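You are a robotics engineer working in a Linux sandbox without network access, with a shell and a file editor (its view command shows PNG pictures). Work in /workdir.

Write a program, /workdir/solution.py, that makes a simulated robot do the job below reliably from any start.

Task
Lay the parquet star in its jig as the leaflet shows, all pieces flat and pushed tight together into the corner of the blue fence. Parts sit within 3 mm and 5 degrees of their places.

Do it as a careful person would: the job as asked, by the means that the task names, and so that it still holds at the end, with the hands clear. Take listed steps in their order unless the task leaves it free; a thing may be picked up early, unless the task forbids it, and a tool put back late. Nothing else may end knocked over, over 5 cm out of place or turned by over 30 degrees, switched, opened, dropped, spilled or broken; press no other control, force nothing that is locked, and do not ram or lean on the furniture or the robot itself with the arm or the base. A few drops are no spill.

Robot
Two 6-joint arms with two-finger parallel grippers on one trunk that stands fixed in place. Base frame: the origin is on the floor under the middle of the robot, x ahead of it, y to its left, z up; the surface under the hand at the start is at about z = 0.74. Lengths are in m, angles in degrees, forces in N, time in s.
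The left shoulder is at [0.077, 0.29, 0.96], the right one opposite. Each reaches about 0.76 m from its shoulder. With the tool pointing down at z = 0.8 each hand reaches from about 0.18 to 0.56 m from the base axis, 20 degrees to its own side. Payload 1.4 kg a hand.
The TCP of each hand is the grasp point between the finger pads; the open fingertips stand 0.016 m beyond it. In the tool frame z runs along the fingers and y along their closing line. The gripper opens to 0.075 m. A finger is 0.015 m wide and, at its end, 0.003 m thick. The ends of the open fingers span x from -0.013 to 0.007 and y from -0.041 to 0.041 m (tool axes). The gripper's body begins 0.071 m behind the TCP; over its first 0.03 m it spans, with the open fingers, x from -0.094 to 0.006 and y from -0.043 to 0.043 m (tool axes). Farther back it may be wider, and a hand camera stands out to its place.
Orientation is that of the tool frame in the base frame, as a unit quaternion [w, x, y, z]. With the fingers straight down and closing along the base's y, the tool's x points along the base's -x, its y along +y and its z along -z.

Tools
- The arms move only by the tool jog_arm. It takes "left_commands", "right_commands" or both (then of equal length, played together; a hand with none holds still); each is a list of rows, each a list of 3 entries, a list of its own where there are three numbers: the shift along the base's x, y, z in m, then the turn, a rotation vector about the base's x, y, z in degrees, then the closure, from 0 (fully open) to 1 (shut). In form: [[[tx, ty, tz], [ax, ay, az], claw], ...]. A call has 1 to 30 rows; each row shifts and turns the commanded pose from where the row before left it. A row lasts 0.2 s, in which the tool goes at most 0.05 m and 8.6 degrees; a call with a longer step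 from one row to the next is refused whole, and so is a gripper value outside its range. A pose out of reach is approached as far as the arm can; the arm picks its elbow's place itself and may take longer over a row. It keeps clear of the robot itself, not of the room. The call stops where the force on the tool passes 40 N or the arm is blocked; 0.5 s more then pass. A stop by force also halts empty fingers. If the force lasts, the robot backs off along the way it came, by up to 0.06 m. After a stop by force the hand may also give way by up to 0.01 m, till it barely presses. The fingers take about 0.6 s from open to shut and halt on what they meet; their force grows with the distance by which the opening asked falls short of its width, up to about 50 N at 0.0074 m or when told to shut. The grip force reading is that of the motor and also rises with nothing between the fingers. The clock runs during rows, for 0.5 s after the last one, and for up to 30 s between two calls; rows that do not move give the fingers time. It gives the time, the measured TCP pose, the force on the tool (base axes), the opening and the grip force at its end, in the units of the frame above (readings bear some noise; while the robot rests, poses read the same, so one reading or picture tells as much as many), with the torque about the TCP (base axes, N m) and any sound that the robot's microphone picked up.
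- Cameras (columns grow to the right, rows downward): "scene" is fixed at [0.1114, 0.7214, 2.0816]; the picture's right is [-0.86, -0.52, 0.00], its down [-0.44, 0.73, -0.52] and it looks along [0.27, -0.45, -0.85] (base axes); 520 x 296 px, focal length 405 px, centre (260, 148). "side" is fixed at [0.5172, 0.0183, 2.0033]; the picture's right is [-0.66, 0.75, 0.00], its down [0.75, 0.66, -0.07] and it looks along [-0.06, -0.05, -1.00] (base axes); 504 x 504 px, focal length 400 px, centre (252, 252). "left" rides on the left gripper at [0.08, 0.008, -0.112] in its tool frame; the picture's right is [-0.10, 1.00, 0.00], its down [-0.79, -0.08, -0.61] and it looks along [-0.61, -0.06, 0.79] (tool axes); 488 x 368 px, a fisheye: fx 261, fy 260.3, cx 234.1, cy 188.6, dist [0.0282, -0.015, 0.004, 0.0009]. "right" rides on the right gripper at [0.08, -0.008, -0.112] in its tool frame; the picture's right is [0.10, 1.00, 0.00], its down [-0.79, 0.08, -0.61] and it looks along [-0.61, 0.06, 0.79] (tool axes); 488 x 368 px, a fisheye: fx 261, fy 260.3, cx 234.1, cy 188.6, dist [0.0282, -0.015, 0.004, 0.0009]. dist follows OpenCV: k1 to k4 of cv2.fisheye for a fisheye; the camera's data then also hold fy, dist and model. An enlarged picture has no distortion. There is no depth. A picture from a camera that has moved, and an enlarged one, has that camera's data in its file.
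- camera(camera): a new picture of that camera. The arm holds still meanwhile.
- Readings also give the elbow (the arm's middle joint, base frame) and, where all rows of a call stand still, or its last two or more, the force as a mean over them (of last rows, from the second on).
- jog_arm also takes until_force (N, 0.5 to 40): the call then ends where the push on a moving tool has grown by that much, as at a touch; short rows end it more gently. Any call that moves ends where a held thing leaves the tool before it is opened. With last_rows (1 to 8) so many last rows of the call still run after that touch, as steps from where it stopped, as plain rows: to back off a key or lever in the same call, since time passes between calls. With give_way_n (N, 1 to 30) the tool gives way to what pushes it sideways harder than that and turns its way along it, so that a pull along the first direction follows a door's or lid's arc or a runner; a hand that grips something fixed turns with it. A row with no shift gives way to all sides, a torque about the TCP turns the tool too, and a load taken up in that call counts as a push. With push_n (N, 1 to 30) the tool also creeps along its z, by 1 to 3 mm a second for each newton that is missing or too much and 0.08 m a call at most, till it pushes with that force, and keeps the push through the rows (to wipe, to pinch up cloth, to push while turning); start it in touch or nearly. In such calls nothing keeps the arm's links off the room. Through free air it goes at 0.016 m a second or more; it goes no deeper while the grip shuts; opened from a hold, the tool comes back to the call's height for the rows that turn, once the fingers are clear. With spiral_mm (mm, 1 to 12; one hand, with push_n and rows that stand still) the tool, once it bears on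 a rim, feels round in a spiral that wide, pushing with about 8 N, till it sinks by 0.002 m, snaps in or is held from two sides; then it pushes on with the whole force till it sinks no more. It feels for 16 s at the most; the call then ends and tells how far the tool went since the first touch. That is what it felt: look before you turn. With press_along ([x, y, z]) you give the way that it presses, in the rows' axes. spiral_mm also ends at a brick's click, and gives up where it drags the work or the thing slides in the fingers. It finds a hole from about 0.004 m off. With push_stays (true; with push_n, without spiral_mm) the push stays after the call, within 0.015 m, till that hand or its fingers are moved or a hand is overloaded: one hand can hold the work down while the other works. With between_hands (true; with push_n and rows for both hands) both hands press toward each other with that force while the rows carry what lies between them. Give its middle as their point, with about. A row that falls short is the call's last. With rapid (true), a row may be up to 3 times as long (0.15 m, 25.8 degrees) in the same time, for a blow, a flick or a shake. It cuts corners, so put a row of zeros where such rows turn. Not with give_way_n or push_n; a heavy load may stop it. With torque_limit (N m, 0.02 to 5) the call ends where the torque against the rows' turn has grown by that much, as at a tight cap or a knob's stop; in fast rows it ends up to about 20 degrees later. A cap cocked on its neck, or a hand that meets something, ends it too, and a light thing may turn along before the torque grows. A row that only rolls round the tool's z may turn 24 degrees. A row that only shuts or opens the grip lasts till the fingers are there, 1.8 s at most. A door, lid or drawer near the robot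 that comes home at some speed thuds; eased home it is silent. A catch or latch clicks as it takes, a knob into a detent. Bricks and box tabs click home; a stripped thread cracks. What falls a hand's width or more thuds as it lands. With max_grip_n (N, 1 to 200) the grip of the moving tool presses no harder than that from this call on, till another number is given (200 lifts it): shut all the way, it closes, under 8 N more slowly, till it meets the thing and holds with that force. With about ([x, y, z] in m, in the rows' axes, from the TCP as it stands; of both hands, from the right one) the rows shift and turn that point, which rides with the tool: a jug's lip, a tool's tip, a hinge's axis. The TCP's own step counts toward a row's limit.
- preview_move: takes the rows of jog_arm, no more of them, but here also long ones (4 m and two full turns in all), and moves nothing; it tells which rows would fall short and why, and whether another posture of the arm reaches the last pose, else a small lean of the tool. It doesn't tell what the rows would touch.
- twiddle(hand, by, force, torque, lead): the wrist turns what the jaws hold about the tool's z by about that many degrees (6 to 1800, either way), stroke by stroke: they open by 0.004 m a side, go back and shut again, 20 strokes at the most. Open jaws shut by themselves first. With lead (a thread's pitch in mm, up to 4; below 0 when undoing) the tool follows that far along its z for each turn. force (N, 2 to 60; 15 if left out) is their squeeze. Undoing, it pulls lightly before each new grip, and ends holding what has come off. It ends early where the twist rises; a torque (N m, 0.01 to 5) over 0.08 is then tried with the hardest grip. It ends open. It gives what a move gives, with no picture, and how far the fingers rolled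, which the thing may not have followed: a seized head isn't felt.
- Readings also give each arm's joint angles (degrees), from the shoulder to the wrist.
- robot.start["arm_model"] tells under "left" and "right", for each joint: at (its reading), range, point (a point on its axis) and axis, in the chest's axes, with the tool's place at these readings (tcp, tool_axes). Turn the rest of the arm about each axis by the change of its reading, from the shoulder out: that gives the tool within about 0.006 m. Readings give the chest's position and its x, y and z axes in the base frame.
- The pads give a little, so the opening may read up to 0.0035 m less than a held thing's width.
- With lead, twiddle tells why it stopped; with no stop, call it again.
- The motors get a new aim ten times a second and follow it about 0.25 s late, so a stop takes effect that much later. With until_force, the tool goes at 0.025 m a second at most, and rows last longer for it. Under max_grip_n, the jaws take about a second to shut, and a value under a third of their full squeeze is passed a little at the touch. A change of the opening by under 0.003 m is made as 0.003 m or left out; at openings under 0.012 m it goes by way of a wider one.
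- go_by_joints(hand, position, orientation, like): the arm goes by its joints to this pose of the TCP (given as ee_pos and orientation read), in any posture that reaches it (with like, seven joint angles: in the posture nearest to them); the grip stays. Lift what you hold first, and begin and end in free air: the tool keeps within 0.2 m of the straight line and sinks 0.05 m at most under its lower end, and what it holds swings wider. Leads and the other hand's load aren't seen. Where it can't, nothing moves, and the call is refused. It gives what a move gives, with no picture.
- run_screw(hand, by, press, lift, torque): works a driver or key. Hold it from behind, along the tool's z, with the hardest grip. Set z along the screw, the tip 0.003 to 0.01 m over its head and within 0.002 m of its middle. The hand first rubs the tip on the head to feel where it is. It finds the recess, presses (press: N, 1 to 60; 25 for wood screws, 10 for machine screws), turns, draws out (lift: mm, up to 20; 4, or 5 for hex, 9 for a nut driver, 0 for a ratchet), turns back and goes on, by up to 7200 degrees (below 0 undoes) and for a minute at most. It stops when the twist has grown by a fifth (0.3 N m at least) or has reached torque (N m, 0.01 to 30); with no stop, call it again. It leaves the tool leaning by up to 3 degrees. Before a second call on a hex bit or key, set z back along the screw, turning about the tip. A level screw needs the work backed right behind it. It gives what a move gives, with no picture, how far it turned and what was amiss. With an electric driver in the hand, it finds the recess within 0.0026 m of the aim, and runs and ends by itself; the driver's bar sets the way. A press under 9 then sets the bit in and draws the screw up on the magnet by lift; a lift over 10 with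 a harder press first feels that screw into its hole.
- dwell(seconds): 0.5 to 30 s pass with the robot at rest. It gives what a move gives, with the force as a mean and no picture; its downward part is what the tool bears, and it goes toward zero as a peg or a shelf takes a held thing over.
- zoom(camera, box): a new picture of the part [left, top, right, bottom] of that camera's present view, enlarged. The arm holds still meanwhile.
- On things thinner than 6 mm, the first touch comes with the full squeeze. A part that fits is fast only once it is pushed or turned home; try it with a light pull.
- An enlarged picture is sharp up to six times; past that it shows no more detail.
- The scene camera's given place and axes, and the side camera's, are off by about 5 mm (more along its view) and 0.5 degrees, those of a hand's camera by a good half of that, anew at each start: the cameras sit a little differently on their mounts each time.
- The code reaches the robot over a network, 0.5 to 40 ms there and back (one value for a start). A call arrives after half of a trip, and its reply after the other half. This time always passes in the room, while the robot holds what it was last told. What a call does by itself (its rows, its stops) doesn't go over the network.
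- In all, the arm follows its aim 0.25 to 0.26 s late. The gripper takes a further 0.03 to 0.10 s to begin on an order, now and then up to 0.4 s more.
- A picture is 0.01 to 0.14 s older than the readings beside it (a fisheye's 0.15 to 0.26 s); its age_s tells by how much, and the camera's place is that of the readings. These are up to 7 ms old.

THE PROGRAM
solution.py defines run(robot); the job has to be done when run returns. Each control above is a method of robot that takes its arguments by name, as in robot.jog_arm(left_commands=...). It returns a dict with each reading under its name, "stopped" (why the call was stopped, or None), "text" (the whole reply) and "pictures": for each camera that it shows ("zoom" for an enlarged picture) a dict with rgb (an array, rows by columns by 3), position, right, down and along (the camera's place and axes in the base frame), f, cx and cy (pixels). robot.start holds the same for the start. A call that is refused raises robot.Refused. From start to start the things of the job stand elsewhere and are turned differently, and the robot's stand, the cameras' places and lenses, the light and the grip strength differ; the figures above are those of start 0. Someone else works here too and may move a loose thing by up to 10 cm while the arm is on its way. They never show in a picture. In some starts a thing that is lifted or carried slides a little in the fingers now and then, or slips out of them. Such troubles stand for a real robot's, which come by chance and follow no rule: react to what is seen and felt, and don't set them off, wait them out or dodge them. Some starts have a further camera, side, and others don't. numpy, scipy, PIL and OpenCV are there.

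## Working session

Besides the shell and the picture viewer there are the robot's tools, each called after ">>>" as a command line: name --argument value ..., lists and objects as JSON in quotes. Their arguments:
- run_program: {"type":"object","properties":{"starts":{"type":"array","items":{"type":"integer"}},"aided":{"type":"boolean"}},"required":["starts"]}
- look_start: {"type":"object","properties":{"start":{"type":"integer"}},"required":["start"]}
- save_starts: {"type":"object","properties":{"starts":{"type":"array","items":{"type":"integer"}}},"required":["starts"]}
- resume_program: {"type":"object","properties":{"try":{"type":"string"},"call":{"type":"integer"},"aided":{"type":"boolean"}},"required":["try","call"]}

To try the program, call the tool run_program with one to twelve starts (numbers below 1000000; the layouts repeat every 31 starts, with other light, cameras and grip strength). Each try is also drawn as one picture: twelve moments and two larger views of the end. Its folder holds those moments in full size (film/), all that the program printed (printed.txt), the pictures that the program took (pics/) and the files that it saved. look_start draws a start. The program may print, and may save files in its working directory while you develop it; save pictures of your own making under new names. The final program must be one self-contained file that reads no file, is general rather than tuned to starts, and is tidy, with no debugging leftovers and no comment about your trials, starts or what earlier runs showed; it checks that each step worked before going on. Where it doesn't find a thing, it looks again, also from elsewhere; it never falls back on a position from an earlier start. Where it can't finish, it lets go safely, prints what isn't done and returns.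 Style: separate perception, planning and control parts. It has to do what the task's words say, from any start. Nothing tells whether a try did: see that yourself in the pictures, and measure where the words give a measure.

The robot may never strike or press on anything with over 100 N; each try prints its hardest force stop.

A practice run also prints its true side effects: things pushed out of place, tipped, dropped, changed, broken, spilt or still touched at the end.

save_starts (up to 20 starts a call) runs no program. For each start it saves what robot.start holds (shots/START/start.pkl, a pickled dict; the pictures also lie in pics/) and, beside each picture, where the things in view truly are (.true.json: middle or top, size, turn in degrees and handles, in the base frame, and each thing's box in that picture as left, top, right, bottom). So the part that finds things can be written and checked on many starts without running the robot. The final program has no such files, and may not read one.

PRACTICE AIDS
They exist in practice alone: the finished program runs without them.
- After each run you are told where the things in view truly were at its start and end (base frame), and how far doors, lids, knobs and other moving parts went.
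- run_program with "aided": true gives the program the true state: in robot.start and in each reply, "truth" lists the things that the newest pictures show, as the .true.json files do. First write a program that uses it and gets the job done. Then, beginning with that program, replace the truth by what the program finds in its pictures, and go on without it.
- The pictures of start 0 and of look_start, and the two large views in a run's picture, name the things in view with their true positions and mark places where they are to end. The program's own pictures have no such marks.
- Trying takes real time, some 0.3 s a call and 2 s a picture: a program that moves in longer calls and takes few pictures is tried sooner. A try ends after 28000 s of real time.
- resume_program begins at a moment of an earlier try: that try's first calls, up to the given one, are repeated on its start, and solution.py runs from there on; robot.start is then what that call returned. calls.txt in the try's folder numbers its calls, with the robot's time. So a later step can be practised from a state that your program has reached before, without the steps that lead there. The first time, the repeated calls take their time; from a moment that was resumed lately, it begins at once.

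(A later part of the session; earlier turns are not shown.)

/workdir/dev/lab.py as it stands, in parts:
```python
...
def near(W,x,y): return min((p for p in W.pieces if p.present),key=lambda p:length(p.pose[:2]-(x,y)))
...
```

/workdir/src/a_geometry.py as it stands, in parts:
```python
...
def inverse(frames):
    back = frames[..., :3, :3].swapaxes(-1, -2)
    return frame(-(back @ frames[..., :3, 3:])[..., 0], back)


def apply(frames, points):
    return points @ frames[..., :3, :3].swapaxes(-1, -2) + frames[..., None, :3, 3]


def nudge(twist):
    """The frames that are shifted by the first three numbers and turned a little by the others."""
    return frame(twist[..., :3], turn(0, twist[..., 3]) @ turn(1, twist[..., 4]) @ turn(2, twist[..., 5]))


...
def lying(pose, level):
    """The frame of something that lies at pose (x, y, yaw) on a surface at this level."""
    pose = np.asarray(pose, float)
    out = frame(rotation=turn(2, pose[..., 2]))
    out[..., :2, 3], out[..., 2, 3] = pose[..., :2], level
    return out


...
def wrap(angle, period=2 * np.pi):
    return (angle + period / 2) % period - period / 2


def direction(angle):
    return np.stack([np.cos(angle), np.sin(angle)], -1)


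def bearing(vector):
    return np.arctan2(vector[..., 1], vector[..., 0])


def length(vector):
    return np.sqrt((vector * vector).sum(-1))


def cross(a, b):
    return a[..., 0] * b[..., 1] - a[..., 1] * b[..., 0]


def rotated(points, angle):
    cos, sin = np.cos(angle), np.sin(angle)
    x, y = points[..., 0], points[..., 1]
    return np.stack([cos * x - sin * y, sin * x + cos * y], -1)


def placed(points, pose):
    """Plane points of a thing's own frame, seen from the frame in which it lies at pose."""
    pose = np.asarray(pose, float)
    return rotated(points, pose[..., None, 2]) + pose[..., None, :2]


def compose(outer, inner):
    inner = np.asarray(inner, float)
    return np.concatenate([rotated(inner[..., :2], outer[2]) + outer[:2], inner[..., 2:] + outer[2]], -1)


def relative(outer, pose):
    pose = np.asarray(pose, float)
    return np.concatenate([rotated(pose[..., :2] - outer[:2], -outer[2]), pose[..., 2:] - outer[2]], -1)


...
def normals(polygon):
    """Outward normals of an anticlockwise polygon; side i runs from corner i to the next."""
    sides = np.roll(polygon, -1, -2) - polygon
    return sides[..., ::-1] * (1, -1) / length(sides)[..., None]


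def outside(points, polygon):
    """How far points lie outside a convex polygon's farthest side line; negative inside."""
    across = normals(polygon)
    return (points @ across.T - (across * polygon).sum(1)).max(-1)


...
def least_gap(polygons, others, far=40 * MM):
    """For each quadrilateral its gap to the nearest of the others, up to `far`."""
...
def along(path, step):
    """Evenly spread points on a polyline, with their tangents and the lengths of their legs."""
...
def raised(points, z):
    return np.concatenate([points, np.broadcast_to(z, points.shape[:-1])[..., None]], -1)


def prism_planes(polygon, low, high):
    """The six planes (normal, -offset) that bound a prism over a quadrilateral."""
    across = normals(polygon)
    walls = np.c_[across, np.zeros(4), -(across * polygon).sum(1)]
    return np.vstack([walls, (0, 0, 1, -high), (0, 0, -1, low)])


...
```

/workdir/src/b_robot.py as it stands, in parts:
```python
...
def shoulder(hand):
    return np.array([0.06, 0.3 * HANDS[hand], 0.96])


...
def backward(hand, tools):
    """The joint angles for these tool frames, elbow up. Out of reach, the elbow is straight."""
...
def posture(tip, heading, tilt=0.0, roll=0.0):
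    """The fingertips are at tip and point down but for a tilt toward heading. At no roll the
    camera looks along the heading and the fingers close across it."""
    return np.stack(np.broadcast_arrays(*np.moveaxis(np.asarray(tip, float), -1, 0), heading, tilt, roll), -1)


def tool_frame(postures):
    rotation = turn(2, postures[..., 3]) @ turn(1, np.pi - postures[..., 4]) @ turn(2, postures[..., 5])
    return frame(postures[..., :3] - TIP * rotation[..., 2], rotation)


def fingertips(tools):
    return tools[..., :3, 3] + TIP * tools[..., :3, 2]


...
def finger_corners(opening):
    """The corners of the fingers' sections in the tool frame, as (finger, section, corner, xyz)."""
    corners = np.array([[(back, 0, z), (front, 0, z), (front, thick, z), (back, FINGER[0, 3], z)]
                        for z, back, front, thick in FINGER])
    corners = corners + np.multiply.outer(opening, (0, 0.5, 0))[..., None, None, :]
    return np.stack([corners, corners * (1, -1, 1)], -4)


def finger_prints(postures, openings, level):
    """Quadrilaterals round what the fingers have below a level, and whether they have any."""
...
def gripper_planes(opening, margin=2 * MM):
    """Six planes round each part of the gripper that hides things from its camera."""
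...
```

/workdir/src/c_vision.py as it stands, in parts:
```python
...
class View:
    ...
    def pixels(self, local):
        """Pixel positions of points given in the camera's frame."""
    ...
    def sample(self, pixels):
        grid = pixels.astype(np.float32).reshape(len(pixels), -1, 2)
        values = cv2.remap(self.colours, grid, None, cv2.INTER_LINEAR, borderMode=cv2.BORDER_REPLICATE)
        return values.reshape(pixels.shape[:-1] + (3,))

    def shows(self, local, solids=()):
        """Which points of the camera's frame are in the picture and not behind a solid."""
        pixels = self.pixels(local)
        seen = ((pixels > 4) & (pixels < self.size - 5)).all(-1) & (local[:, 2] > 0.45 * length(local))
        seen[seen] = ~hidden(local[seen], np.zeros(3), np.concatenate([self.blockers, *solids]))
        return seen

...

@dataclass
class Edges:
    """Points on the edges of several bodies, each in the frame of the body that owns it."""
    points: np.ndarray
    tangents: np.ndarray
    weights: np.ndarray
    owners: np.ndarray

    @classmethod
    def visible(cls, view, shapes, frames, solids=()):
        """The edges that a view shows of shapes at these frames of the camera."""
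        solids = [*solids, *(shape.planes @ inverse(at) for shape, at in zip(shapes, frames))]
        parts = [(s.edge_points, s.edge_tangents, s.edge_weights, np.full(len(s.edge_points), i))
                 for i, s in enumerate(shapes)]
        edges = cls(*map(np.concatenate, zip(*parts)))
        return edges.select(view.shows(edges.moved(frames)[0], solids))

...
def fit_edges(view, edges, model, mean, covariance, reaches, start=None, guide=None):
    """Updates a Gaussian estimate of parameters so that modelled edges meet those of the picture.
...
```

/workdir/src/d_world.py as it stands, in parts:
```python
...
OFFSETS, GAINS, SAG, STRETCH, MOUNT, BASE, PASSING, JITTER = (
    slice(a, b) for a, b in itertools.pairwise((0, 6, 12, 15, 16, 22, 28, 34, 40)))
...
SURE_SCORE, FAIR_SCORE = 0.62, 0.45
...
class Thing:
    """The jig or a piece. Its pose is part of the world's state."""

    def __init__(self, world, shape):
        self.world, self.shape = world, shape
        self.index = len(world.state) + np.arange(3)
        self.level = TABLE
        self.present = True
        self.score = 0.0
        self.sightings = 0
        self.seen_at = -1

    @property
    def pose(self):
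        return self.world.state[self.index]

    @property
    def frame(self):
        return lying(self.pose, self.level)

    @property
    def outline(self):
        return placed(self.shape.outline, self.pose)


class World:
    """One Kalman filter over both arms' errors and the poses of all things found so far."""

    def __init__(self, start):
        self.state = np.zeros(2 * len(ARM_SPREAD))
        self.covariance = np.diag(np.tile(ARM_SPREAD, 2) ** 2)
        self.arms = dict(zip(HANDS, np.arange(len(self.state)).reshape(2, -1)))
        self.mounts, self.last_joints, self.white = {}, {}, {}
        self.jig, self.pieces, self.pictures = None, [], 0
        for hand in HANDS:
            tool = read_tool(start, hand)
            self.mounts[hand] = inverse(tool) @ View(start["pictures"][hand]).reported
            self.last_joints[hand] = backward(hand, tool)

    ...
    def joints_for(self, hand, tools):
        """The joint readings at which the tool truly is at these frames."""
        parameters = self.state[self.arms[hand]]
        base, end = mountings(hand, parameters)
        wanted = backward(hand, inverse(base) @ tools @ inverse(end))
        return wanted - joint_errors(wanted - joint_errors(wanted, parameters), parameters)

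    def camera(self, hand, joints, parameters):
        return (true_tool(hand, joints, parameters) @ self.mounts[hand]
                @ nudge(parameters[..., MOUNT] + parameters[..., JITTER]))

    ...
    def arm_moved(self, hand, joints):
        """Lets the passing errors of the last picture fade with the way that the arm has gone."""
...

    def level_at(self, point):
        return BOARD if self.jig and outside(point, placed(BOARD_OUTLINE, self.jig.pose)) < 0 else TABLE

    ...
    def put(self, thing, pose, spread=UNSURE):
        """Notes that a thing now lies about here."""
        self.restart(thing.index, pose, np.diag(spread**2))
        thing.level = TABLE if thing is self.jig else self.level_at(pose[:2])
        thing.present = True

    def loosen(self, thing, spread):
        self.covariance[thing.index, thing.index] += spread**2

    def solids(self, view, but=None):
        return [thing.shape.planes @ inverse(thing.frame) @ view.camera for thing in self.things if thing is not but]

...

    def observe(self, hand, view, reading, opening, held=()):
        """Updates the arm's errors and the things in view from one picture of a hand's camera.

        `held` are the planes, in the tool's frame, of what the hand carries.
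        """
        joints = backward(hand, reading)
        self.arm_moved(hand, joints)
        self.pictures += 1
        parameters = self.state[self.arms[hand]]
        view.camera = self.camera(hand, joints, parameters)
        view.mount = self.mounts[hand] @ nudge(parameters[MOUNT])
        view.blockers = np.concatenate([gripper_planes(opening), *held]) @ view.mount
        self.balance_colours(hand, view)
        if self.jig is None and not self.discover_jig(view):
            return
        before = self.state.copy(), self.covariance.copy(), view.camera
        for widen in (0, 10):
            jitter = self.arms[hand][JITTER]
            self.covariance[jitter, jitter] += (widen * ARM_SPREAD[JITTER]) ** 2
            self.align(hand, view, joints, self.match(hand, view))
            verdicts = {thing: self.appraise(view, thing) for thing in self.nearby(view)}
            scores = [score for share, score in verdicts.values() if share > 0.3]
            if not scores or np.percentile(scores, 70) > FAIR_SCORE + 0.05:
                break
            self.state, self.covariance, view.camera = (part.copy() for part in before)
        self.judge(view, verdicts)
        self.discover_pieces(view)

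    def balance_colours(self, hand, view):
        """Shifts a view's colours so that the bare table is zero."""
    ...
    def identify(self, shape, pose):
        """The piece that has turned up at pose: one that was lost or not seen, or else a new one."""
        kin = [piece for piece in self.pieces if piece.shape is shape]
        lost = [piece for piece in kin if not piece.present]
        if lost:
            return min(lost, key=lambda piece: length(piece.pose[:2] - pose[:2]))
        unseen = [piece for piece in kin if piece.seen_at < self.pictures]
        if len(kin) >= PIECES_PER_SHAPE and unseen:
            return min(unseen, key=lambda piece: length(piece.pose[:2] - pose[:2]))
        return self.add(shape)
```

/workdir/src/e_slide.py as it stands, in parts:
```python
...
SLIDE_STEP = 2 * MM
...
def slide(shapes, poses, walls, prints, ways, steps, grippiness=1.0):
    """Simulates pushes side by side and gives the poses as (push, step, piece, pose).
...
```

```bash
cd /workdir; df -h /workdir | tail -1; python - <<'E'
s=open('src/d_world.py').read()
s=s.replace('''class World:
    """One Kalman''','''class Leaflet:
    """The leaflet behind the jig, which the hands must not touch. It shows as a bright plate."""

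    def __init__(self):
        self.places = np.array(list(itertools.product(np.arange(70, 141, 7) * MM, np.arange(-200, 1, 7) * MM,
                                                      np.arange(-12, 13, 2.4) * DEG)))
        self.evidence = -1e-3 * length(self.places - self.places.mean(0))
        rim, tangents, _ = along(np.array([(-1, 0.4), (-1, 0), (1, 0), (1, 0.4)]) * (LEAFLET_WIDTH / 2, LEAFLET_HEIGHT), 0.022)
        inward = tangents[:, ::-1] * (-5 * MM, 5 * MM)
        across, up = np.vstack([rim + inward, rim - inward]).T
        self.probes = np.c_[up * np.cos(LEAFLET_SLOPE), across, 5 * MM + up * np.sin(LEAFLET_SLOPE)]

    def watch(self, view, jig):
        local = apply(inverse(view.camera) @ lying(compose(jig.pose, self.places), TABLE), self.probes)
        seen = view.shows(local.reshape(-1, 3)).reshape(len(local), 2, -1).all(1)
        inner, outer = view.sample(view.pixels(local))[..., 0].reshape(len(local), 2, -1).swapaxes(0, 1)
        self.evidence += (np.tanh((inner - np.maximum(outer, -0.1)) / 0.25) * seen).sum(1)

    def outline(self, jig):
        pose = compose(jig.pose, self.places[self.evidence.argmax()])
        return placed(box(-10 * MM, 0.2, -LEAFLET_WIDTH / 2 - 4 * MM, LEAFLET_WIDTH / 2 + 4 * MM), pose)

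    def planes(self, jig):
        outline = self.outline(jig)
        face = np.r_[normals(outline)[3] * np.sin(LEAFLET_SLOPE), np.cos(LEAFLET_SLOPE)]
        return np.vstack([prism_planes(outline, 0, TABLE + LEAFLET_HEIGHT), np.r_[face, -face @ raised(outline[0], TABLE + 5 * MM)]])


class World:
    """One Kalman''')
s=s.replace('''        self.jig, self.pieces, self.pictures = None, [], 0
''','''        self.jig, self.leaflet, self.pieces, self.pictures = None, Leaflet(), [], 0
''')
s=s.replace('''    def solids(self, view, but=None):''','''    def find_held(self, view, shape, grasp):
        """Where in the tool's frame a view shows the piece that was gripped at `grasp`."""
        def model(state):
            return (inverse(view.mount) @ nudge(state) @ grasp)[..., None, :, :]

        def support(state):
            return np.average(edges.support(view, model(state)), weights=edges.weights)

        edges = Edges.visible(view, [shape], model(np.zeros(6)))
        spread = np.array([5 * MM, 0.7 * MM, 5 * MM, 1 * DEG, 6 * DEG, 1 * DEG])
        tries = [spread * (x, 0, z, 0, swing, 0) for x, z in itertools.product(np.arange(-2, 2.1, 0.4), repeat=2)
                 for swing in (-1, 0, 1)]
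        start = max(tries, key=lambda state: support(state) - 0.02 * length(state / spread))
        state, _ = fit_edges(view, edges, model, np.zeros(6), np.diag(spread**2), (5, 4, 3), start)
        return nudge(state) @ grasp, support(state)

    def solids(self, view, but=None):''')
s=s.replace('''    def observe(self, hand, view, reading, opening, held=()):
        """Updates the arm's errors and the things in view from one picture of a hand's camera.

        `held` are the planes, in the tool's frame, of what the hand carries.
        """
        joints = backward(hand, reading)
        self.arm_moved(hand, joints)
        self.pictures += 1
        parameters = self.state[self.arms[hand]]
        view.camera = self.camera(hand, joints, parameters)
        view.mount = self.mounts[hand] @ nudge(parameters[MOUNT])
        view.blockers = np.concatenate([gripper_planes(opening), *held]) @ view.mount
        self.balance_colours(hand, view)
''','''    def observe(self, hand, view, reading, opening, load=None):
        """Updates the arm's errors, its load and the things in view from one picture of its camera."""
        joints = backward(hand, reading)
        self.arm_moved(hand, joints)
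        self.pictures += 1
        parameters = self.state[self.arms[hand]]
        view.camera = self.camera(hand, joints, parameters)
        view.mount = self.mounts[hand] @ nudge(parameters[MOUNT])
        view.blockers = gripper_planes(opening) @ view.mount
        if load:
            grasp, load.score = self.find_held(view, load.piece.shape, load.grasp)
            load.grasp = grasp if load.score > FAIR_SCORE else load.grasp
            planes = (load.piece.shape.planes - (0, 0, 0, 3 * MM)) @ inverse(load.grasp) @ view.mount
            view.blockers = np.concatenate([view.blockers, planes])
        self.balance_colours(hand, view)
''')
s=s.replace('''class Leaflet:''','''@dataclass
class Load:
    """A piece in a hand, with its frame in that of the tool."""
    piece: Thing
    grasp: np.ndarray
    score: float = 0.0

    @property
    def corners(self):
        return apply(self.grasp, raised(self.piece.shape.outline, 0))


class Leaflet:''')
s=s.replace('''        self.present = True
        self.score = 0.0''','''        self.present = True
        self.in_hand = False
        self.score = 0.0''')
s=s.replace("lost = [piece for piece in kin if not piece.present]","lost = [piece for piece in kin if not piece.present and not piece.in_hand]")
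s=s.replace("unseen = [piece for piece in kin if piece.seen_at < self.pictures]","unseen = [piece for piece in kin if piece.present and piece.seen_at < self.pictures]")
s=s.replace('''        thing.present = True

    def loosen''','''        thing.present, thing.in_hand = True, False

    def loosen''')
open('src/d_world.py','w').write(s)
E
cat > src/f_plan.py <<'E'
from e_slide import *

# ======================================================================================
# Planning: free room, ways through the air and viewpoints
# ======================================================================================

CRUISE = BOARD + THICKNESS + 15 * MM
FINGER_HEIGHT = 4.5 * MM
LEAST_JOINT_ROOM = 1 * DEG


class Room:
    """What the hands have to keep clear of."""

    def __init__(self, world, but=None):
        self.world = world
        self.pieces = [piece for piece in world.pieces if piece.present and piece is not but]
        self.board = placed(BOARD_OUTLINE, world.jig.pose)
        self.fences = [placed(fence, world.jig.pose) for fence in FENCES]
        self.prisms = ([(self.board, BOARD)] + [(fence, BOARD + FENCE_HEIGHT) for fence in self.fences]
                       + [(piece.outline, piece.level + THICKNESS) for piece in self.pieces])
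        self.leaflet = world.leaflet.planes(world.jig)

    def walls(self, level):
        """The fixed things that stop a piece sliding at this level."""
        return self.fences if level == BOARD else [self.board, self.world.leaflet.outline(self.world.jig)]

    def piece_gap(self, shape, poses, level):
        others = [piece.outline for piece in self.pieces if piece.level + THICKNESS > level]
        return least_gap(placed(shape.outline, poses), self.walls(level) + others)

    def finger_gap(self, postures, openings):
        gaps = np.full(postures.shape[:-1], np.inf)
        for level in {top for _, top in self.prisms}:
            prints, low = finger_prints(postures, openings, level + 2.5 * MM)
            apart = np.full(low.shape, np.inf)
            apart[low] = least_gap(prints[low], [outline for outline, top in self.prisms if top == level])
            gaps = np.minimum(gaps, apart.min(-1))
        return gaps

    def leaflet_gap(self, points):
        return (points @ self.leaflet[:, :3].T + self.leaflet[:, 3]).max(-1)

    def body_gap(self, postures):
        """The room between the gripper, but for its fingertips, and anything else."""
        points = apply(tool_frame(postures), BODY_POINTS)
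        gaps = np.minimum(points[..., 2] - TABLE, self.leaflet_gap(points))
        low = points[..., 2] < CRUISE
        points, apart = points[low], gaps[low]
        for outline, top in self.prisms:
            apart = np.minimum(apart, np.maximum(outside(points[:, :2], outline) - 6 * MM, points[:, 2] - top))
        gaps[low] = apart
        return np.minimum(gaps.min(-1), self.leaflet_gap(postures[..., :3]) - 8 * MM)

    def joint_room(self, hand, postures):
        return joint_room(self.world.joints_for(hand, tool_frame(postures))) - LEAST_JOINT_ROOM


def shifted(postures, by):
    by = np.asarray(by, float)
    return postures + np.pad(by, [(0, 0)] * (by.ndim - 1) + [(0, 6 - by.shape[-1])])


def cruising(postures, load=None):
    """The postures, raised as far as is needed to pass over the pieces."""
    points = np.vstack([HULL_POINTS, load.corners]) if load else HULL_POINTS
    lowest = apply(tool_frame(postures), points)[..., 2].min(-1)
    return shifted(postures, np.multiply.outer(np.maximum(CRUISE - lowest, 0), (0, 0, 1)))


def route(world, hand, start, goal, load=None):
    """Postures, one for each row, that swing a hand smoothly about its shoulder to the goal."""
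    middle = shoulder(hand)[:2]
    ends = np.array([start, goal])
    azimuths = bearing(ends[:, :2] - middle)
    ends[:, :2], ends[:, 3] = np.c_[azimuths, length(ends[:, :2] - middle)], wrap(ends[:, 3] - azimuths)
    span = (abs(ends[1] - ends[0]) / DEG * (1.5, 2.5, 2.5, 0.6, 1, 0.6)).max()
    room, options = Room(world) if world.jig else None, []
    for tuck in (0, 0.02, 0.05, 0.1, 0.16):
        time = np.linspace(0, 1, 3 + int(max(1.4 * np.sqrt(span), span / 3.5) + 40 * tuck))[1:]
        share = time**3 * (10 - 15 * time + 6 * time**2)
        path = ends[0] + np.outer(share, ends[1] - ends[0])
        radii = path[:, 1] - tuck * np.sin(np.pi * share)
        path[:, 3], path[:, :2] = path[:, 3] + path[:, 0], middle + radii[:, None] * direction(path[:, 0])
        path = cruising(path, load)
        if room is None:
            return path
        points = apply(tool_frame(path[:-1]), np.vstack([HULL_POINTS, load.corners]) if load else HULL_POINTS)
        fault = max(3 * MM - room.leaflet_gap(points).min(), 0) + 0.1 * max(-room.joint_room(hand, path[:-1]).min() - 3 * DEG, 0)
        if fault == 0:
            return path
        options.append((fault, path))
    return min(options, key=lambda option: option[0])[1]


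def viewpoint(world, hand, point, near, shunned=()):
    """A posture, not far from `near` and unlike those shunned, that sees a point steeply from above."""
    room = Room(world)
    azimuth = bearing(point[:2] - shoulder(hand)[:2])
    headings = np.r_[azimuth + np.arange(-60, 61, 20) * DEG, near[3]]
    heading, tilt, beyond, height = np.array(list(itertools.product(
        headings, np.arange(-10, 41, 10) * DEG, np.arange(-0.16, 0.07, 0.02), (0.05, 0.08, 0.12, 0.17)))).T
    postures = posture(point + raised(beyond[:, None] * direction(heading), height), heading, tilt)
    cameras = tool_frame(postures) @ world.mounts[hand]
    sight = point - cameras[:, :3, 3]
    slant = np.arccos(-sight[:, 2] / length(sight))
    above_middle = np.arcsin(-(sight * cameras[:, :3, 1]).sum(1) / length(sight))
    cost = ((slant / (25 * DEG)) ** 2 + ((length(sight) - 0.19) / 0.08) ** 2 + ((above_middle - 20 * DEG) / (7 * DEG)) ** 2
            + length(postures[:, :3] - near[:3]) / 0.15 + abs(wrap(heading - near[3])) / (60 * DEG))
    for other in shunned:
        cost += 4 * np.exp(-(length(postures[:, :3] - other[:3]) / 0.06) ** 2 - (wrap(heading - other[3]) / (30 * DEG)) ** 2)
    cost += 1e3 * np.maximum(8 * DEG - room.joint_room(hand, postures), 0)
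    best = np.argsort(cost)[:200]
    return postures[best[np.argmin(cost[best] + 1e4 * np.maximum(15 * MM - room.body_gap(postures[best]), 0))]]


# ======================================================================================
# Planning: gripping a piece and putting it down
# ======================================================================================

TILTS = np.array([-15, 0, 12, 24, 35, 45]) * DEG
GRIP_WIDTH = {MAPLE: SLANT, WALNUT: SLANT, SQUARE: SIDE, TRIANGLE: SLANT, STRIP: BORDER}
RELEASE = 2.5 * MM
PUT_DOWN_OFFSETS = np.array([0, 3, 6, 9, 12, 15, 19, 24, 30, 38, 48, 60, 75, 95, 120]) * MM
SECOND_CARRY = 4.0


def grip_table(headings, shifts=(0,), middle=(0, 0)):
    """Rows of (x, y, heading, cost) in a piece's frame; a shift moves the grip along its heading."""
    return np.array([(*(middle + shift * MM * direction(heading * DEG)), heading * DEG, (shift / 22) ** 2)
                     for heading in headings for shift in shifts])


GRIPS = {MAPLE: grip_table((22.5, -22.5, 157.5, -157.5)), WALNUT: grip_table((22.5, -22.5, 157.5, -157.5)),
         SQUARE: grip_table((0, 90, 180, -90), (0, -14)), TRIANGLE: grip_table((0, 180), middle=(0, SLANT / 6)),
         STRIP: grip_table((0, 180), (0, -18, 18, -36))}


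@dataclass
class Carry:
    """Grip a piece at one posture and put it down at a pose in the jig's frame."""
    hand: str
    piece: Thing
    posture: np.ndarray
    opening: float
    goal: np.ndarray
    final: bool
    cost: float


def grip_postures(shape, poses, level):
    """The postures that grip a piece lying at these poses, as (pose, grip, tilt, posture)."""
    headings = (poses[:, None, 2] + GRIPS[shape][:, 2])[..., None]
    lead = (9 * MM * TILTS - 3 * MM)[:, None] * direction(headings)
    heights = level + FINGER_HEIGHT + 6 * MM * abs(np.sin(TILTS))
    return posture(raised(placed(GRIPS[shape][:, :2], poses)[:, :, None] + lead, heights), headings, TILTS)


def grip_costs(room, shape, poses, level, margin):
    """The cost of having the fingers, this far off, round a piece, as (pose, hand, grip, tilt)."""
    postures = grip_postures(shape, poses, level)
    spare = np.stack([room.joint_room(hand, postures) for hand in HANDS], 1)
    usable = (spare > 0).any(1)
    gaps = np.full(usable.shape, -1.0)
    gaps[usable] = room.finger_gap(postures[usable], GRIP_WIDTH[shape] + 2 * margin)
    usable &= gaps > 0.5 * MM
    usable[usable] = room.body_gap(postures[usable]) > 3 * MM
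    costs = 2 * np.exp(-np.maximum(gaps, 0) / (2 * MM))[:, None] + np.exp(-np.maximum(spare, 0) / (6 * DEG))
    return np.where(usable[:, None] & (spare > 0), costs, np.inf)


def alike(shape, poses):
    """The poses, with those in which the piece looks the same, as (turn, pose, xy and yaw)."""
    return poses + np.multiply.outer(np.arange(0, 6, shape.period), (0, 0, 1))[:, None]


def put_down_choices(room, shape, target):
    """For each (hand, grip, tilt) the best pose from which the piece can slide to target, and its cost."""
    jig = room.world.jig.pose
    offsets = -np.array([(u, v, 0) for u, v in itertools.product(PUT_DOWN_OFFSETS, repeat=2)])
    way = compose(jig, target + np.linspace(1, 0, 10)[:, None, None] * offsets)
    gaps = room.piece_gap(shape, way, BOARD)
    usable = (gaps[0] > 2 * MM) & (gaps.min(0) > min(gaps[-1, 0], 0) - MM) & (outside(way[0, :, :2], room.board) < -16 * MM)
    if not usable.any():
        return None, np.full((len(HANDS), len(GRIPS[shape]), len(TILTS)), np.inf)
    costs = length(offsets) / (14 * MM) + 3 * np.exp(-np.maximum(gaps[0], 0) / (2.5 * MM))
    costs = costs[usable, None, None, None] + grip_costs(room, shape, way[0, usable], BOARD, RELEASE)
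    return (target + offsets[usable])[costs.argmin(0)], costs.min(0)


def resting_places(room, shape, rng, count=160):
    """Poses, among the pieces' first places or on the board, at which one has room all round."""
    area = room.world.work_area
    poses = rng.uniform((*area.min(0), -np.pi), (*area.max(0), np.pi), (8000, 3))
    poses = poses[(length(poses[:, :2] - (0.2, 0)) < 0.42) & (outside(poses[:, :2], area) < -shape.radius / 3)]
    on_board = outside(placed(shape.outline, poses), room.board).max(1) < 0.4 * shape.radius - 15 * MM
    for level, among in ((BOARD, poses[on_board]), (TABLE, poses[~on_board])):
        yield level, among[room.piece_gap(shape, among, level) > 15 * MM][:count]


def plan_carry(world, piece, target, rng, hands=tuple(HANDS), direct=False):
    """The cheapest way to bring a piece near its target, if need be by way of a resting place.

    With no target, the piece is only taken off the board.
    """
    room, shape = Room(world, but=piece), piece.shape
    poses = alike(shape, piece.pose)[:, 0]
    handling = GRIPS[shape][:, 3, None] + 0.5 * ((TILTS - 10 * DEG) / (30 * DEG)) ** 2
    picks = grip_costs(room, shape, poses, piece.level, 3 * MM) + handling
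    picks[:, [hand not in hands for hand in HANDS]] = np.inf
    if np.isinf(picks).all():
        return None
    options = []
    if target is not None:
        goals, puts = put_down_choices(room, shape, target)
        if goals is None:
            return None
        costs = picks + puts
        choice = np.unravel_index(costs.argmin(), costs.shape)
        options.append((costs[choice], choice, goals[choice[1:]], True))
    if target is None or not direct and options[0][0] > (puts + handling).min() + SECOND_CARRY:
        for level, places in resting_places(room, shape, rng):
            if not len(places) or (target is None and level == BOARD):
                continue
            places = alike(shape, places)
            there = grip_costs(room, shape, places.reshape(-1, 3), level, 6 * MM).reshape(places.shape[:2] + picks.shape[1:])
            onward = 0 if target is None else (there + handling + puts).min((0, 2, 3, 4))
            onward = onward + SECOND_CARRY + length(places[0, :, :2] - (0.35, 0)) / 0.3
            costs = picks[None] + (there[0] + onward[:, None, None, None])[:, None]
            place, *choice = np.unravel_index(costs.argmin(), costs.shape)
            options.append((costs.min(), choice, relative(world.jig.pose, places[0, place]), False))
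    cost, (turned, hand, grip, tilt), goal, final = min(options, key=lambda option: option[0], default=(np.inf, [0] * 4, 0, 0))
    if np.isinf(cost):
        return None
    at = grip_postures(shape, poses, piece.level)[turned, grip, tilt]
    margin = 3 * MM + np.clip(room.finger_gap(at[None], GRIP_WIDTH[shape] + 6 * MM)[0] / 2 - MM, 0, 6 * MM)
    goal = goal - (0, 0, turned * shape.period)
    return Carry(list(HANDS)[hand], piece, at, min(GRIP_WIDTH[shape] + 2 * margin, MAX_OPENING), goal, final, cost)


def holding(load, pose, level):
    """The posture at which a load lies at this pose."""
    tool = lying(pose, level) @ inverse(load.grasp)
    heading = bearing(tool[:3, 1]) - np.pi / 2
    return posture(fingertips(tool), heading, np.arctan2(tool[:2, 2] @ direction(heading), -tool[2, 2]))


# ======================================================================================
# Planning: pushes, chosen by trying many in the simulation
# ======================================================================================

PIECE, HAND, WAY, SIDEWAYS, HEADING, TILT, ROLL, OPENING, RUN_UP = range(9)
PUSH_JIGGLE = np.array([0, 0, 7 * DEG, 3 * MM, 4 * DEG, 2 * DEG, 0, 0, 0.5 * MM])


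@dataclass
class Push:
    """Lower the fingertips at a posture and move them level; `outcome` holds the poses expected."""
    hand: str
    piece: Thing
    posture: np.ndarray
    opening: float
    stroke: np.ndarray
    outcome: dict
    gain: float


class PushSearch:
    """Looks for the push after which cost(poses of the pieces) is least."""

    def __init__(self, world, pieces, cost, longest, rng):
        self.room, self.pieces, self.cost, self.rng = Room(world), pieces, cost, rng
        self.level, self.steps = pieces[0].level, int(longest / SLIDE_STEP)
        self.poses = np.array([piece.pose for piece in pieces])
        self.outlines = np.array([piece.outline for piece in pieces])

    def draw(self, shares, ways, scatter, hands, count=3000):
        """Random pushes on the pieces, each about along its way."""
        rng, rows = self.rng, np.arange(count)
        pushes = np.zeros((count, 9))
        pushes[:, PIECE] = piece = rng.choice(len(shares), count, p=shares / shares.sum())
        pushes[:, HAND] = hand = rng.choice([list(HANDS).index(name) for name in hands], count)
        pushes[:, WAY] = way = ways[piece] + rng.normal(0, scatter, count)
        outlines = self.outlines[piece] - self.poses[piece, None, :2]
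        sideways = cross(direction(way)[:, None], outlines)
        share = np.where(rng.random(count) < 0.5, rng.normal(0, 0.2, count), rng.uniform(-1, 1, count))
        pushes[:, SIDEWAYS] = abs(share) * np.where(share > 0, sideways.max(1), sideways.min(1))
        faces, sides = -normals(outlines), length(np.roll(outlines, -1, 1) - outlines)
        face = ((faces * direction(way)[:, None]).sum(-1) * (sides > MM) + rng.uniform(0, 0.4, (count, 4))).argmax(1)
        offset = self.poses[piece, :2] - np.array([shoulder(name)[:2] for name in HANDS])[hand]
        style = rng.choice(4, count, p=(0.4, 0.15, 0.3, 0.15))
        square_on = bearing(faces[rows, face]) + np.pi * rng.integers(0, 2, count) + np.pi / 2 * (style == 1)
        pushes[:, HEADING] = np.where(style < 2, square_on, bearing(offset) + rng.normal(0, 20 * DEG, count))
        pushes[:, TILT] = np.clip((length(offset) - 0.45) * 3.6 + rng.normal(0.1, 0.22, count), -10 * DEG, 50 * DEG)
        widest = np.clip(sides[rows, face] - 18 * MM, 14 * MM, MAX_OPENING)
        pushes[:, OPENING] = (style == 0) * (rng.random(count) < 0.8) * widest * rng.choice((0.75, 1), count)
        stretched = (length(offset) > 0.63) & (style != 0) & (rng.random(count) < (length(offset) - 0.6) / 0.1)
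        pushes[stretched, HEADING] = (bearing(offset) + rng.normal(0, 6 * DEG, count))[stretched]
        pushes[stretched, TILT] = rng.uniform(45, 66, stretched.sum()) * DEG
        pushes[stretched, ROLL] = rng.uniform(-90, 90, stretched.sum()) * DEG
        pushes[:, RUN_UP] = rng.uniform(3 * MM, 7 * MM, count)
        return pushes

    def prepare(self, pushes, most):
        """The pushes that a hand can make, with their first postures, longest strokes and effort."""
        ways, piece = direction(pushes[:, WAY]), pushes[:, PIECE].astype(int)
        starts = posture(np.zeros(3), *pushes[:, [HEADING, TILT, ROLL]].T)
        tips = apply(tool_frame(starts)[:, None], finger_corners(pushes[:, OPENING])[:, :, 0])
        starts[:, 2] = self.level + FINGER_HEIGHT + MM - tips[..., 2].min((1, 2))
        prints, _ = finger_prints(starts, pushes[:, OPENING], self.level + THICKNESS)
        starts[:, :2] = self.poses[piece, :2] + pushes[:, [SIDEWAYS]] * ways[:, ::-1] * (-1, 1) - 0.17 * ways
        for _ in range(7):
            apart = gap(prints + starts[:, None, None, :2], self.outlines[piece, None]).min(1)
            starts[:, :2] += (apart - pushes[:, RUN_UP])[:, None] * ways
        keep = np.flatnonzero(apart < pushes[:, RUN_UP] + MM)
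        keep = keep[self.reachable(pushes[keep], starts[keep])]
        gaps = self.room.finger_gap(starts[keep], pushes[keep, OPENING])
        keep, gaps = keep[gaps > MM][:most], gaps[gaps > MM][:most]
        pushes, starts = pushes[keep], starts[keep]
        marks = np.linspace(0, self.steps, 8)
        path = shifted(starts[:, None], SLIDE_STEP * marks[:, None] * ways[keep, None])
        free = np.cumprod(self.reachable(pushes, path) & (self.room.body_gap(path) > 3 * MM), 1).sum(1)
        effort = np.exp(-gaps / (1.5 * MM)) + 0.1 * abs(pushes[:, ROLL]) + 0.1 * np.maximum(pushes[:, TILT] - 0.6, 0)
        return pushes[free > 1], starts[free > 1], marks[free - 1][free > 1], effort[free > 1]

    def reachable(self, pushes, postures):
        able = np.zeros(postures.shape[:-1], bool)
        for index, hand in enumerate(HANDS):
            able[pushes[:, HAND] == index] = self.room.joint_room(hand, postures[pushes[:, HAND] == index]) > 0
        return able

    def rate(self, pushes, starts, longest, effort, repeats=1):
        """The cost after each push and each step of it, over repeats with errors, and the poses."""
        errors = self.rng.normal(0, 1, (repeats, 3)) * (np.arange(repeats) > 0)[:, None]
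        prints, _ = finger_prints(starts, pushes[:, OPENING], self.level + THICKNESS)
        prints = prints + 1.3 * MM * errors[:, None, None, None, :2]
        poses = slide([piece.shape for piece in self.pieces], self.poses, self.room.walls(self.level),
                      prints.reshape(-1, 2, 4, 2), np.tile(direction(pushes[:, WAY]), (repeats, 1)), self.steps + 1,
                      np.repeat(np.exp(0.35 * errors[:, 2]), len(pushes)))
        costs = self.cost(poses).reshape(repeats, len(pushes), -1).mean(0)
        steps = np.arange(self.steps + 1)
        costs = sum(share * costs[:, np.maximum(steps + lag, 0)] for lag, share in zip(range(-3, 2), (0.1, 0.2, 0.3, 0.3, 0.1)))
        return np.where(steps <= longest[:, None], costs + effort[:, None] + 0.01 * steps, np.inf), poses

    def best(self, pushes):
        """The best of these pushes and of their neighbours, or None if no hand can make any."""
        for most, kept in ((200, 10), (110, 8)):
            batch = self.prepare(pushes, most)
            if not len(batch[0]):
                return None
            leaders = np.argsort(self.rate(*batch)[0].min(1))[:kept]
            batch = [part[leaders] for part in batch]
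            jiggled = np.tile(batch[0], (30, 1))
            pushes = np.vstack([batch[0], jiggled + self.rng.normal(0, 1, jiggled.shape) * PUSH_JIGGLE])
        costs, poses = self.rate(*batch, repeats=9)
        index, step = np.unravel_index(costs.argmin(), costs.shape)
        push, start = batch[0][index], batch[1][index]
        return Push(list(HANDS)[int(push[HAND])], self.pieces[int(push[PIECE])], start, push[OPENING],
                    step * SLIDE_STEP * direction(push[WAY]), dict(zip(self.pieces, poses[index, max(step - 1, 0)])),
                    float(self.cost(self.poses[None, None])[0, 0] - costs.min()))


def misfit(shape, poses, target):
    """About how far a piece's corners are from where they belong."""
    return np.hypot(length(poses[..., :2] - target[:2]), 0.7 * shape.radius * wrap(poses[..., 2] - target[2], shape.period))


def plan_seating(world, targets, rng, hands=tuple(HANDS)):
    """The push that brings pieces nearest to their targets, given as (pose, tolerance) in the room."""
    pieces = list(targets) + [piece for piece in world.pieces if piece.present and piece.level == BOARD and piece not in targets]

    def cost(poses):
        return sum(np.hypot(misfit(piece.shape, poses[:, :, i], target), tolerance) / MM
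                   for i, (piece, (target, tolerance)) in enumerate(targets.items()))

    errors = np.array([misfit(piece.shape, piece.pose, target) for piece, (target, _) in targets.items()])
    ways = np.array([bearing(target[:2] - piece.pose[:2] + MM) for piece, (target, _) in targets.items()])
    search = PushSearch(world, pieces, cost, min(errors.max() * 1.2 + 22 * MM, 80 * MM), rng)
    return search.best(search.draw(errors**2, ways, 30 * DEG, hands))


def grip_reach():
    """How far from its shoulder a hand grips, for headings from 0 to 180 degrees off the arm's."""
    radii = np.arange(0.3, 0.75, 0.004)
    tips = raised(shoulder("left")[:2] + np.outer(radii, (1, 0)), TABLE + 8 * MM)[:, None, None]
    postures = posture(tips, np.arange(0, 181, 5)[:, None] * DEG, TILTS)
    return (radii[:, None] * (joint_room(backward("left", tool_frame(postures))) > LEAST_JOINT_ROOM).any(-1)).max(0)


GRIP_REACH = grip_reach()


def grip_lack(shape, poses, others, margin):
    """About how far a piece has to move before a hand can grip it among these outlines."""
    points, headings = placed(GRIPS[shape][:, :2], poses), poses[..., None, 2] + GRIPS[shape][:, 2]
    arms = points - np.array([shoulder(hand)[:2] for hand in HANDS]).reshape((2,) + (1,) * (points.ndim - 1) + (2,))
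    reach = np.interp(abs(wrap(headings - bearing(arms))), np.arange(0, 181, 5) * DEG, GRIP_REACH)
    too_far = np.maximum(np.maximum(length(arms) + margin - reach, 0.17 + margin - length(arms)), 0).min(0)
    pads = np.array(list(itertools.product((-14 * MM, 0, 14 * MM), np.array([-1, 1]) * (GRIP_WIDTH[shape] / 2 + 5 * MM))))
    pads = (points[..., None, :] + rotated(pads, headings[..., None])).reshape(poses.shape[:-1] + (-1, 2))
    across = normals(others)
    apart = (across @ pads.swapaxes(-1, -2)[..., None, :, :] - (across * others).sum(-1)[..., None]).max(-2).min(-2)
    cramped = np.maximum(5 * MM + margin / 2 - apart.reshape(headings.shape + (-1,)).min(-1), 0)
    return (too_far + 1.5 * cramped + 8 * MM * GRIPS[shape][:, 3]).min(-1)


def plan_fetch(world, piece, margin, rng, hands=tuple(HANDS)):
    """The push that brings a piece nearest to where it can be gripped."""
    pieces = [piece] + [other for other in world.pieces if other is not piece and other.present
                        and other.level == piece.level and gap(other.outline, piece.outline) < 0.11]
    walls = Room(world).walls(piece.level)
    shoulders = np.array([shoulder(hand)[:2] for hand in HANDS])

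    def remoteness(poses):
        beyond = np.maximum(length(poses[..., None, :2] - shoulders).min(-1) - 0.64, 0)
        return 1.5 * beyond + 3 * np.maximum(outside(poses[..., :2], world.work_area) + 10 * MM, 0)

    def cost(poses):
        some = poses[:, ::3]
        others = [placed(other.shape.outline, some[:, :, i]) for i, other in enumerate(pieces) if i]
        others = np.stack(others + [np.broadcast_to(wall, some.shape[:2] + wall.shape) for wall in walls], 2)
        shoved = length(some[:, :, 1:, :2] - search.poses[1:, :2]).sum(-1) * (0.1 if piece.level == TABLE else 1)
        total = grip_lack(piece.shape, some[:, :, 0], others, margin) + remoteness(some).sum(-1) + shoved
        return np.repeat(total, 3, 1)[:, :poses.shape[1]] / (3 * MM)

    search = PushSearch(world, pieces, cost, 84 * MM, rng)
    shares = np.array([4.0] + [gap(other.outline, piece.outline) < 15 * MM for other in pieces[1:]])
    return search.best(search.draw(shares, np.full(len(pieces), np.pi), 80 * DEG, hands, 5000))
E
python - <<'E'
s=open('/workdir/src/d_world.py').read()
s=s.replace('''    def level_at(self, point):''','''    @property
    def work_area(self):
        """A polygon that lies on the table for certain, as it spans what has been seen lying there."""
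        return cv2.convexHull(np.float32(self.spots))[:, 0].astype(float)

    def note_area(self):
        self.spots += [corner for piece in self.pieces if piece.present for corner in piece.outline]
        self.spots += list(placed(BOARD_OUTLINE, self.jig.pose))

    def level_at(self, point):''')
s=s.replace("self.mounts, self.last_joints, self.white = {}, {}, {}","self.mounts, self.last_joints, self.white, self.spots = {}, {}, {}, []")
open('/workdir/src/d_world.py','w').write(s)
E
cd /workdir/src; python -c "
from f_plan import *
print(GRIP_REACH.round(3),len(BODY_POINTS))"
```

```text
/dev/vda        252G  2.1G   80G   3% /
[0.68  0.68  0.68  0.676 0.672 0.668 0.66  0.652 0.644 0.632 0.624 0.612
 0.596 0.584 0.568 0.552 0.54  0.532 0.528 0.532 0.536 0.548 0.556 0.568
 0.5   0.332 0.    0.    0.    0.    0.    0.    0.    0.    0.    0.
 0.   ] 147
```

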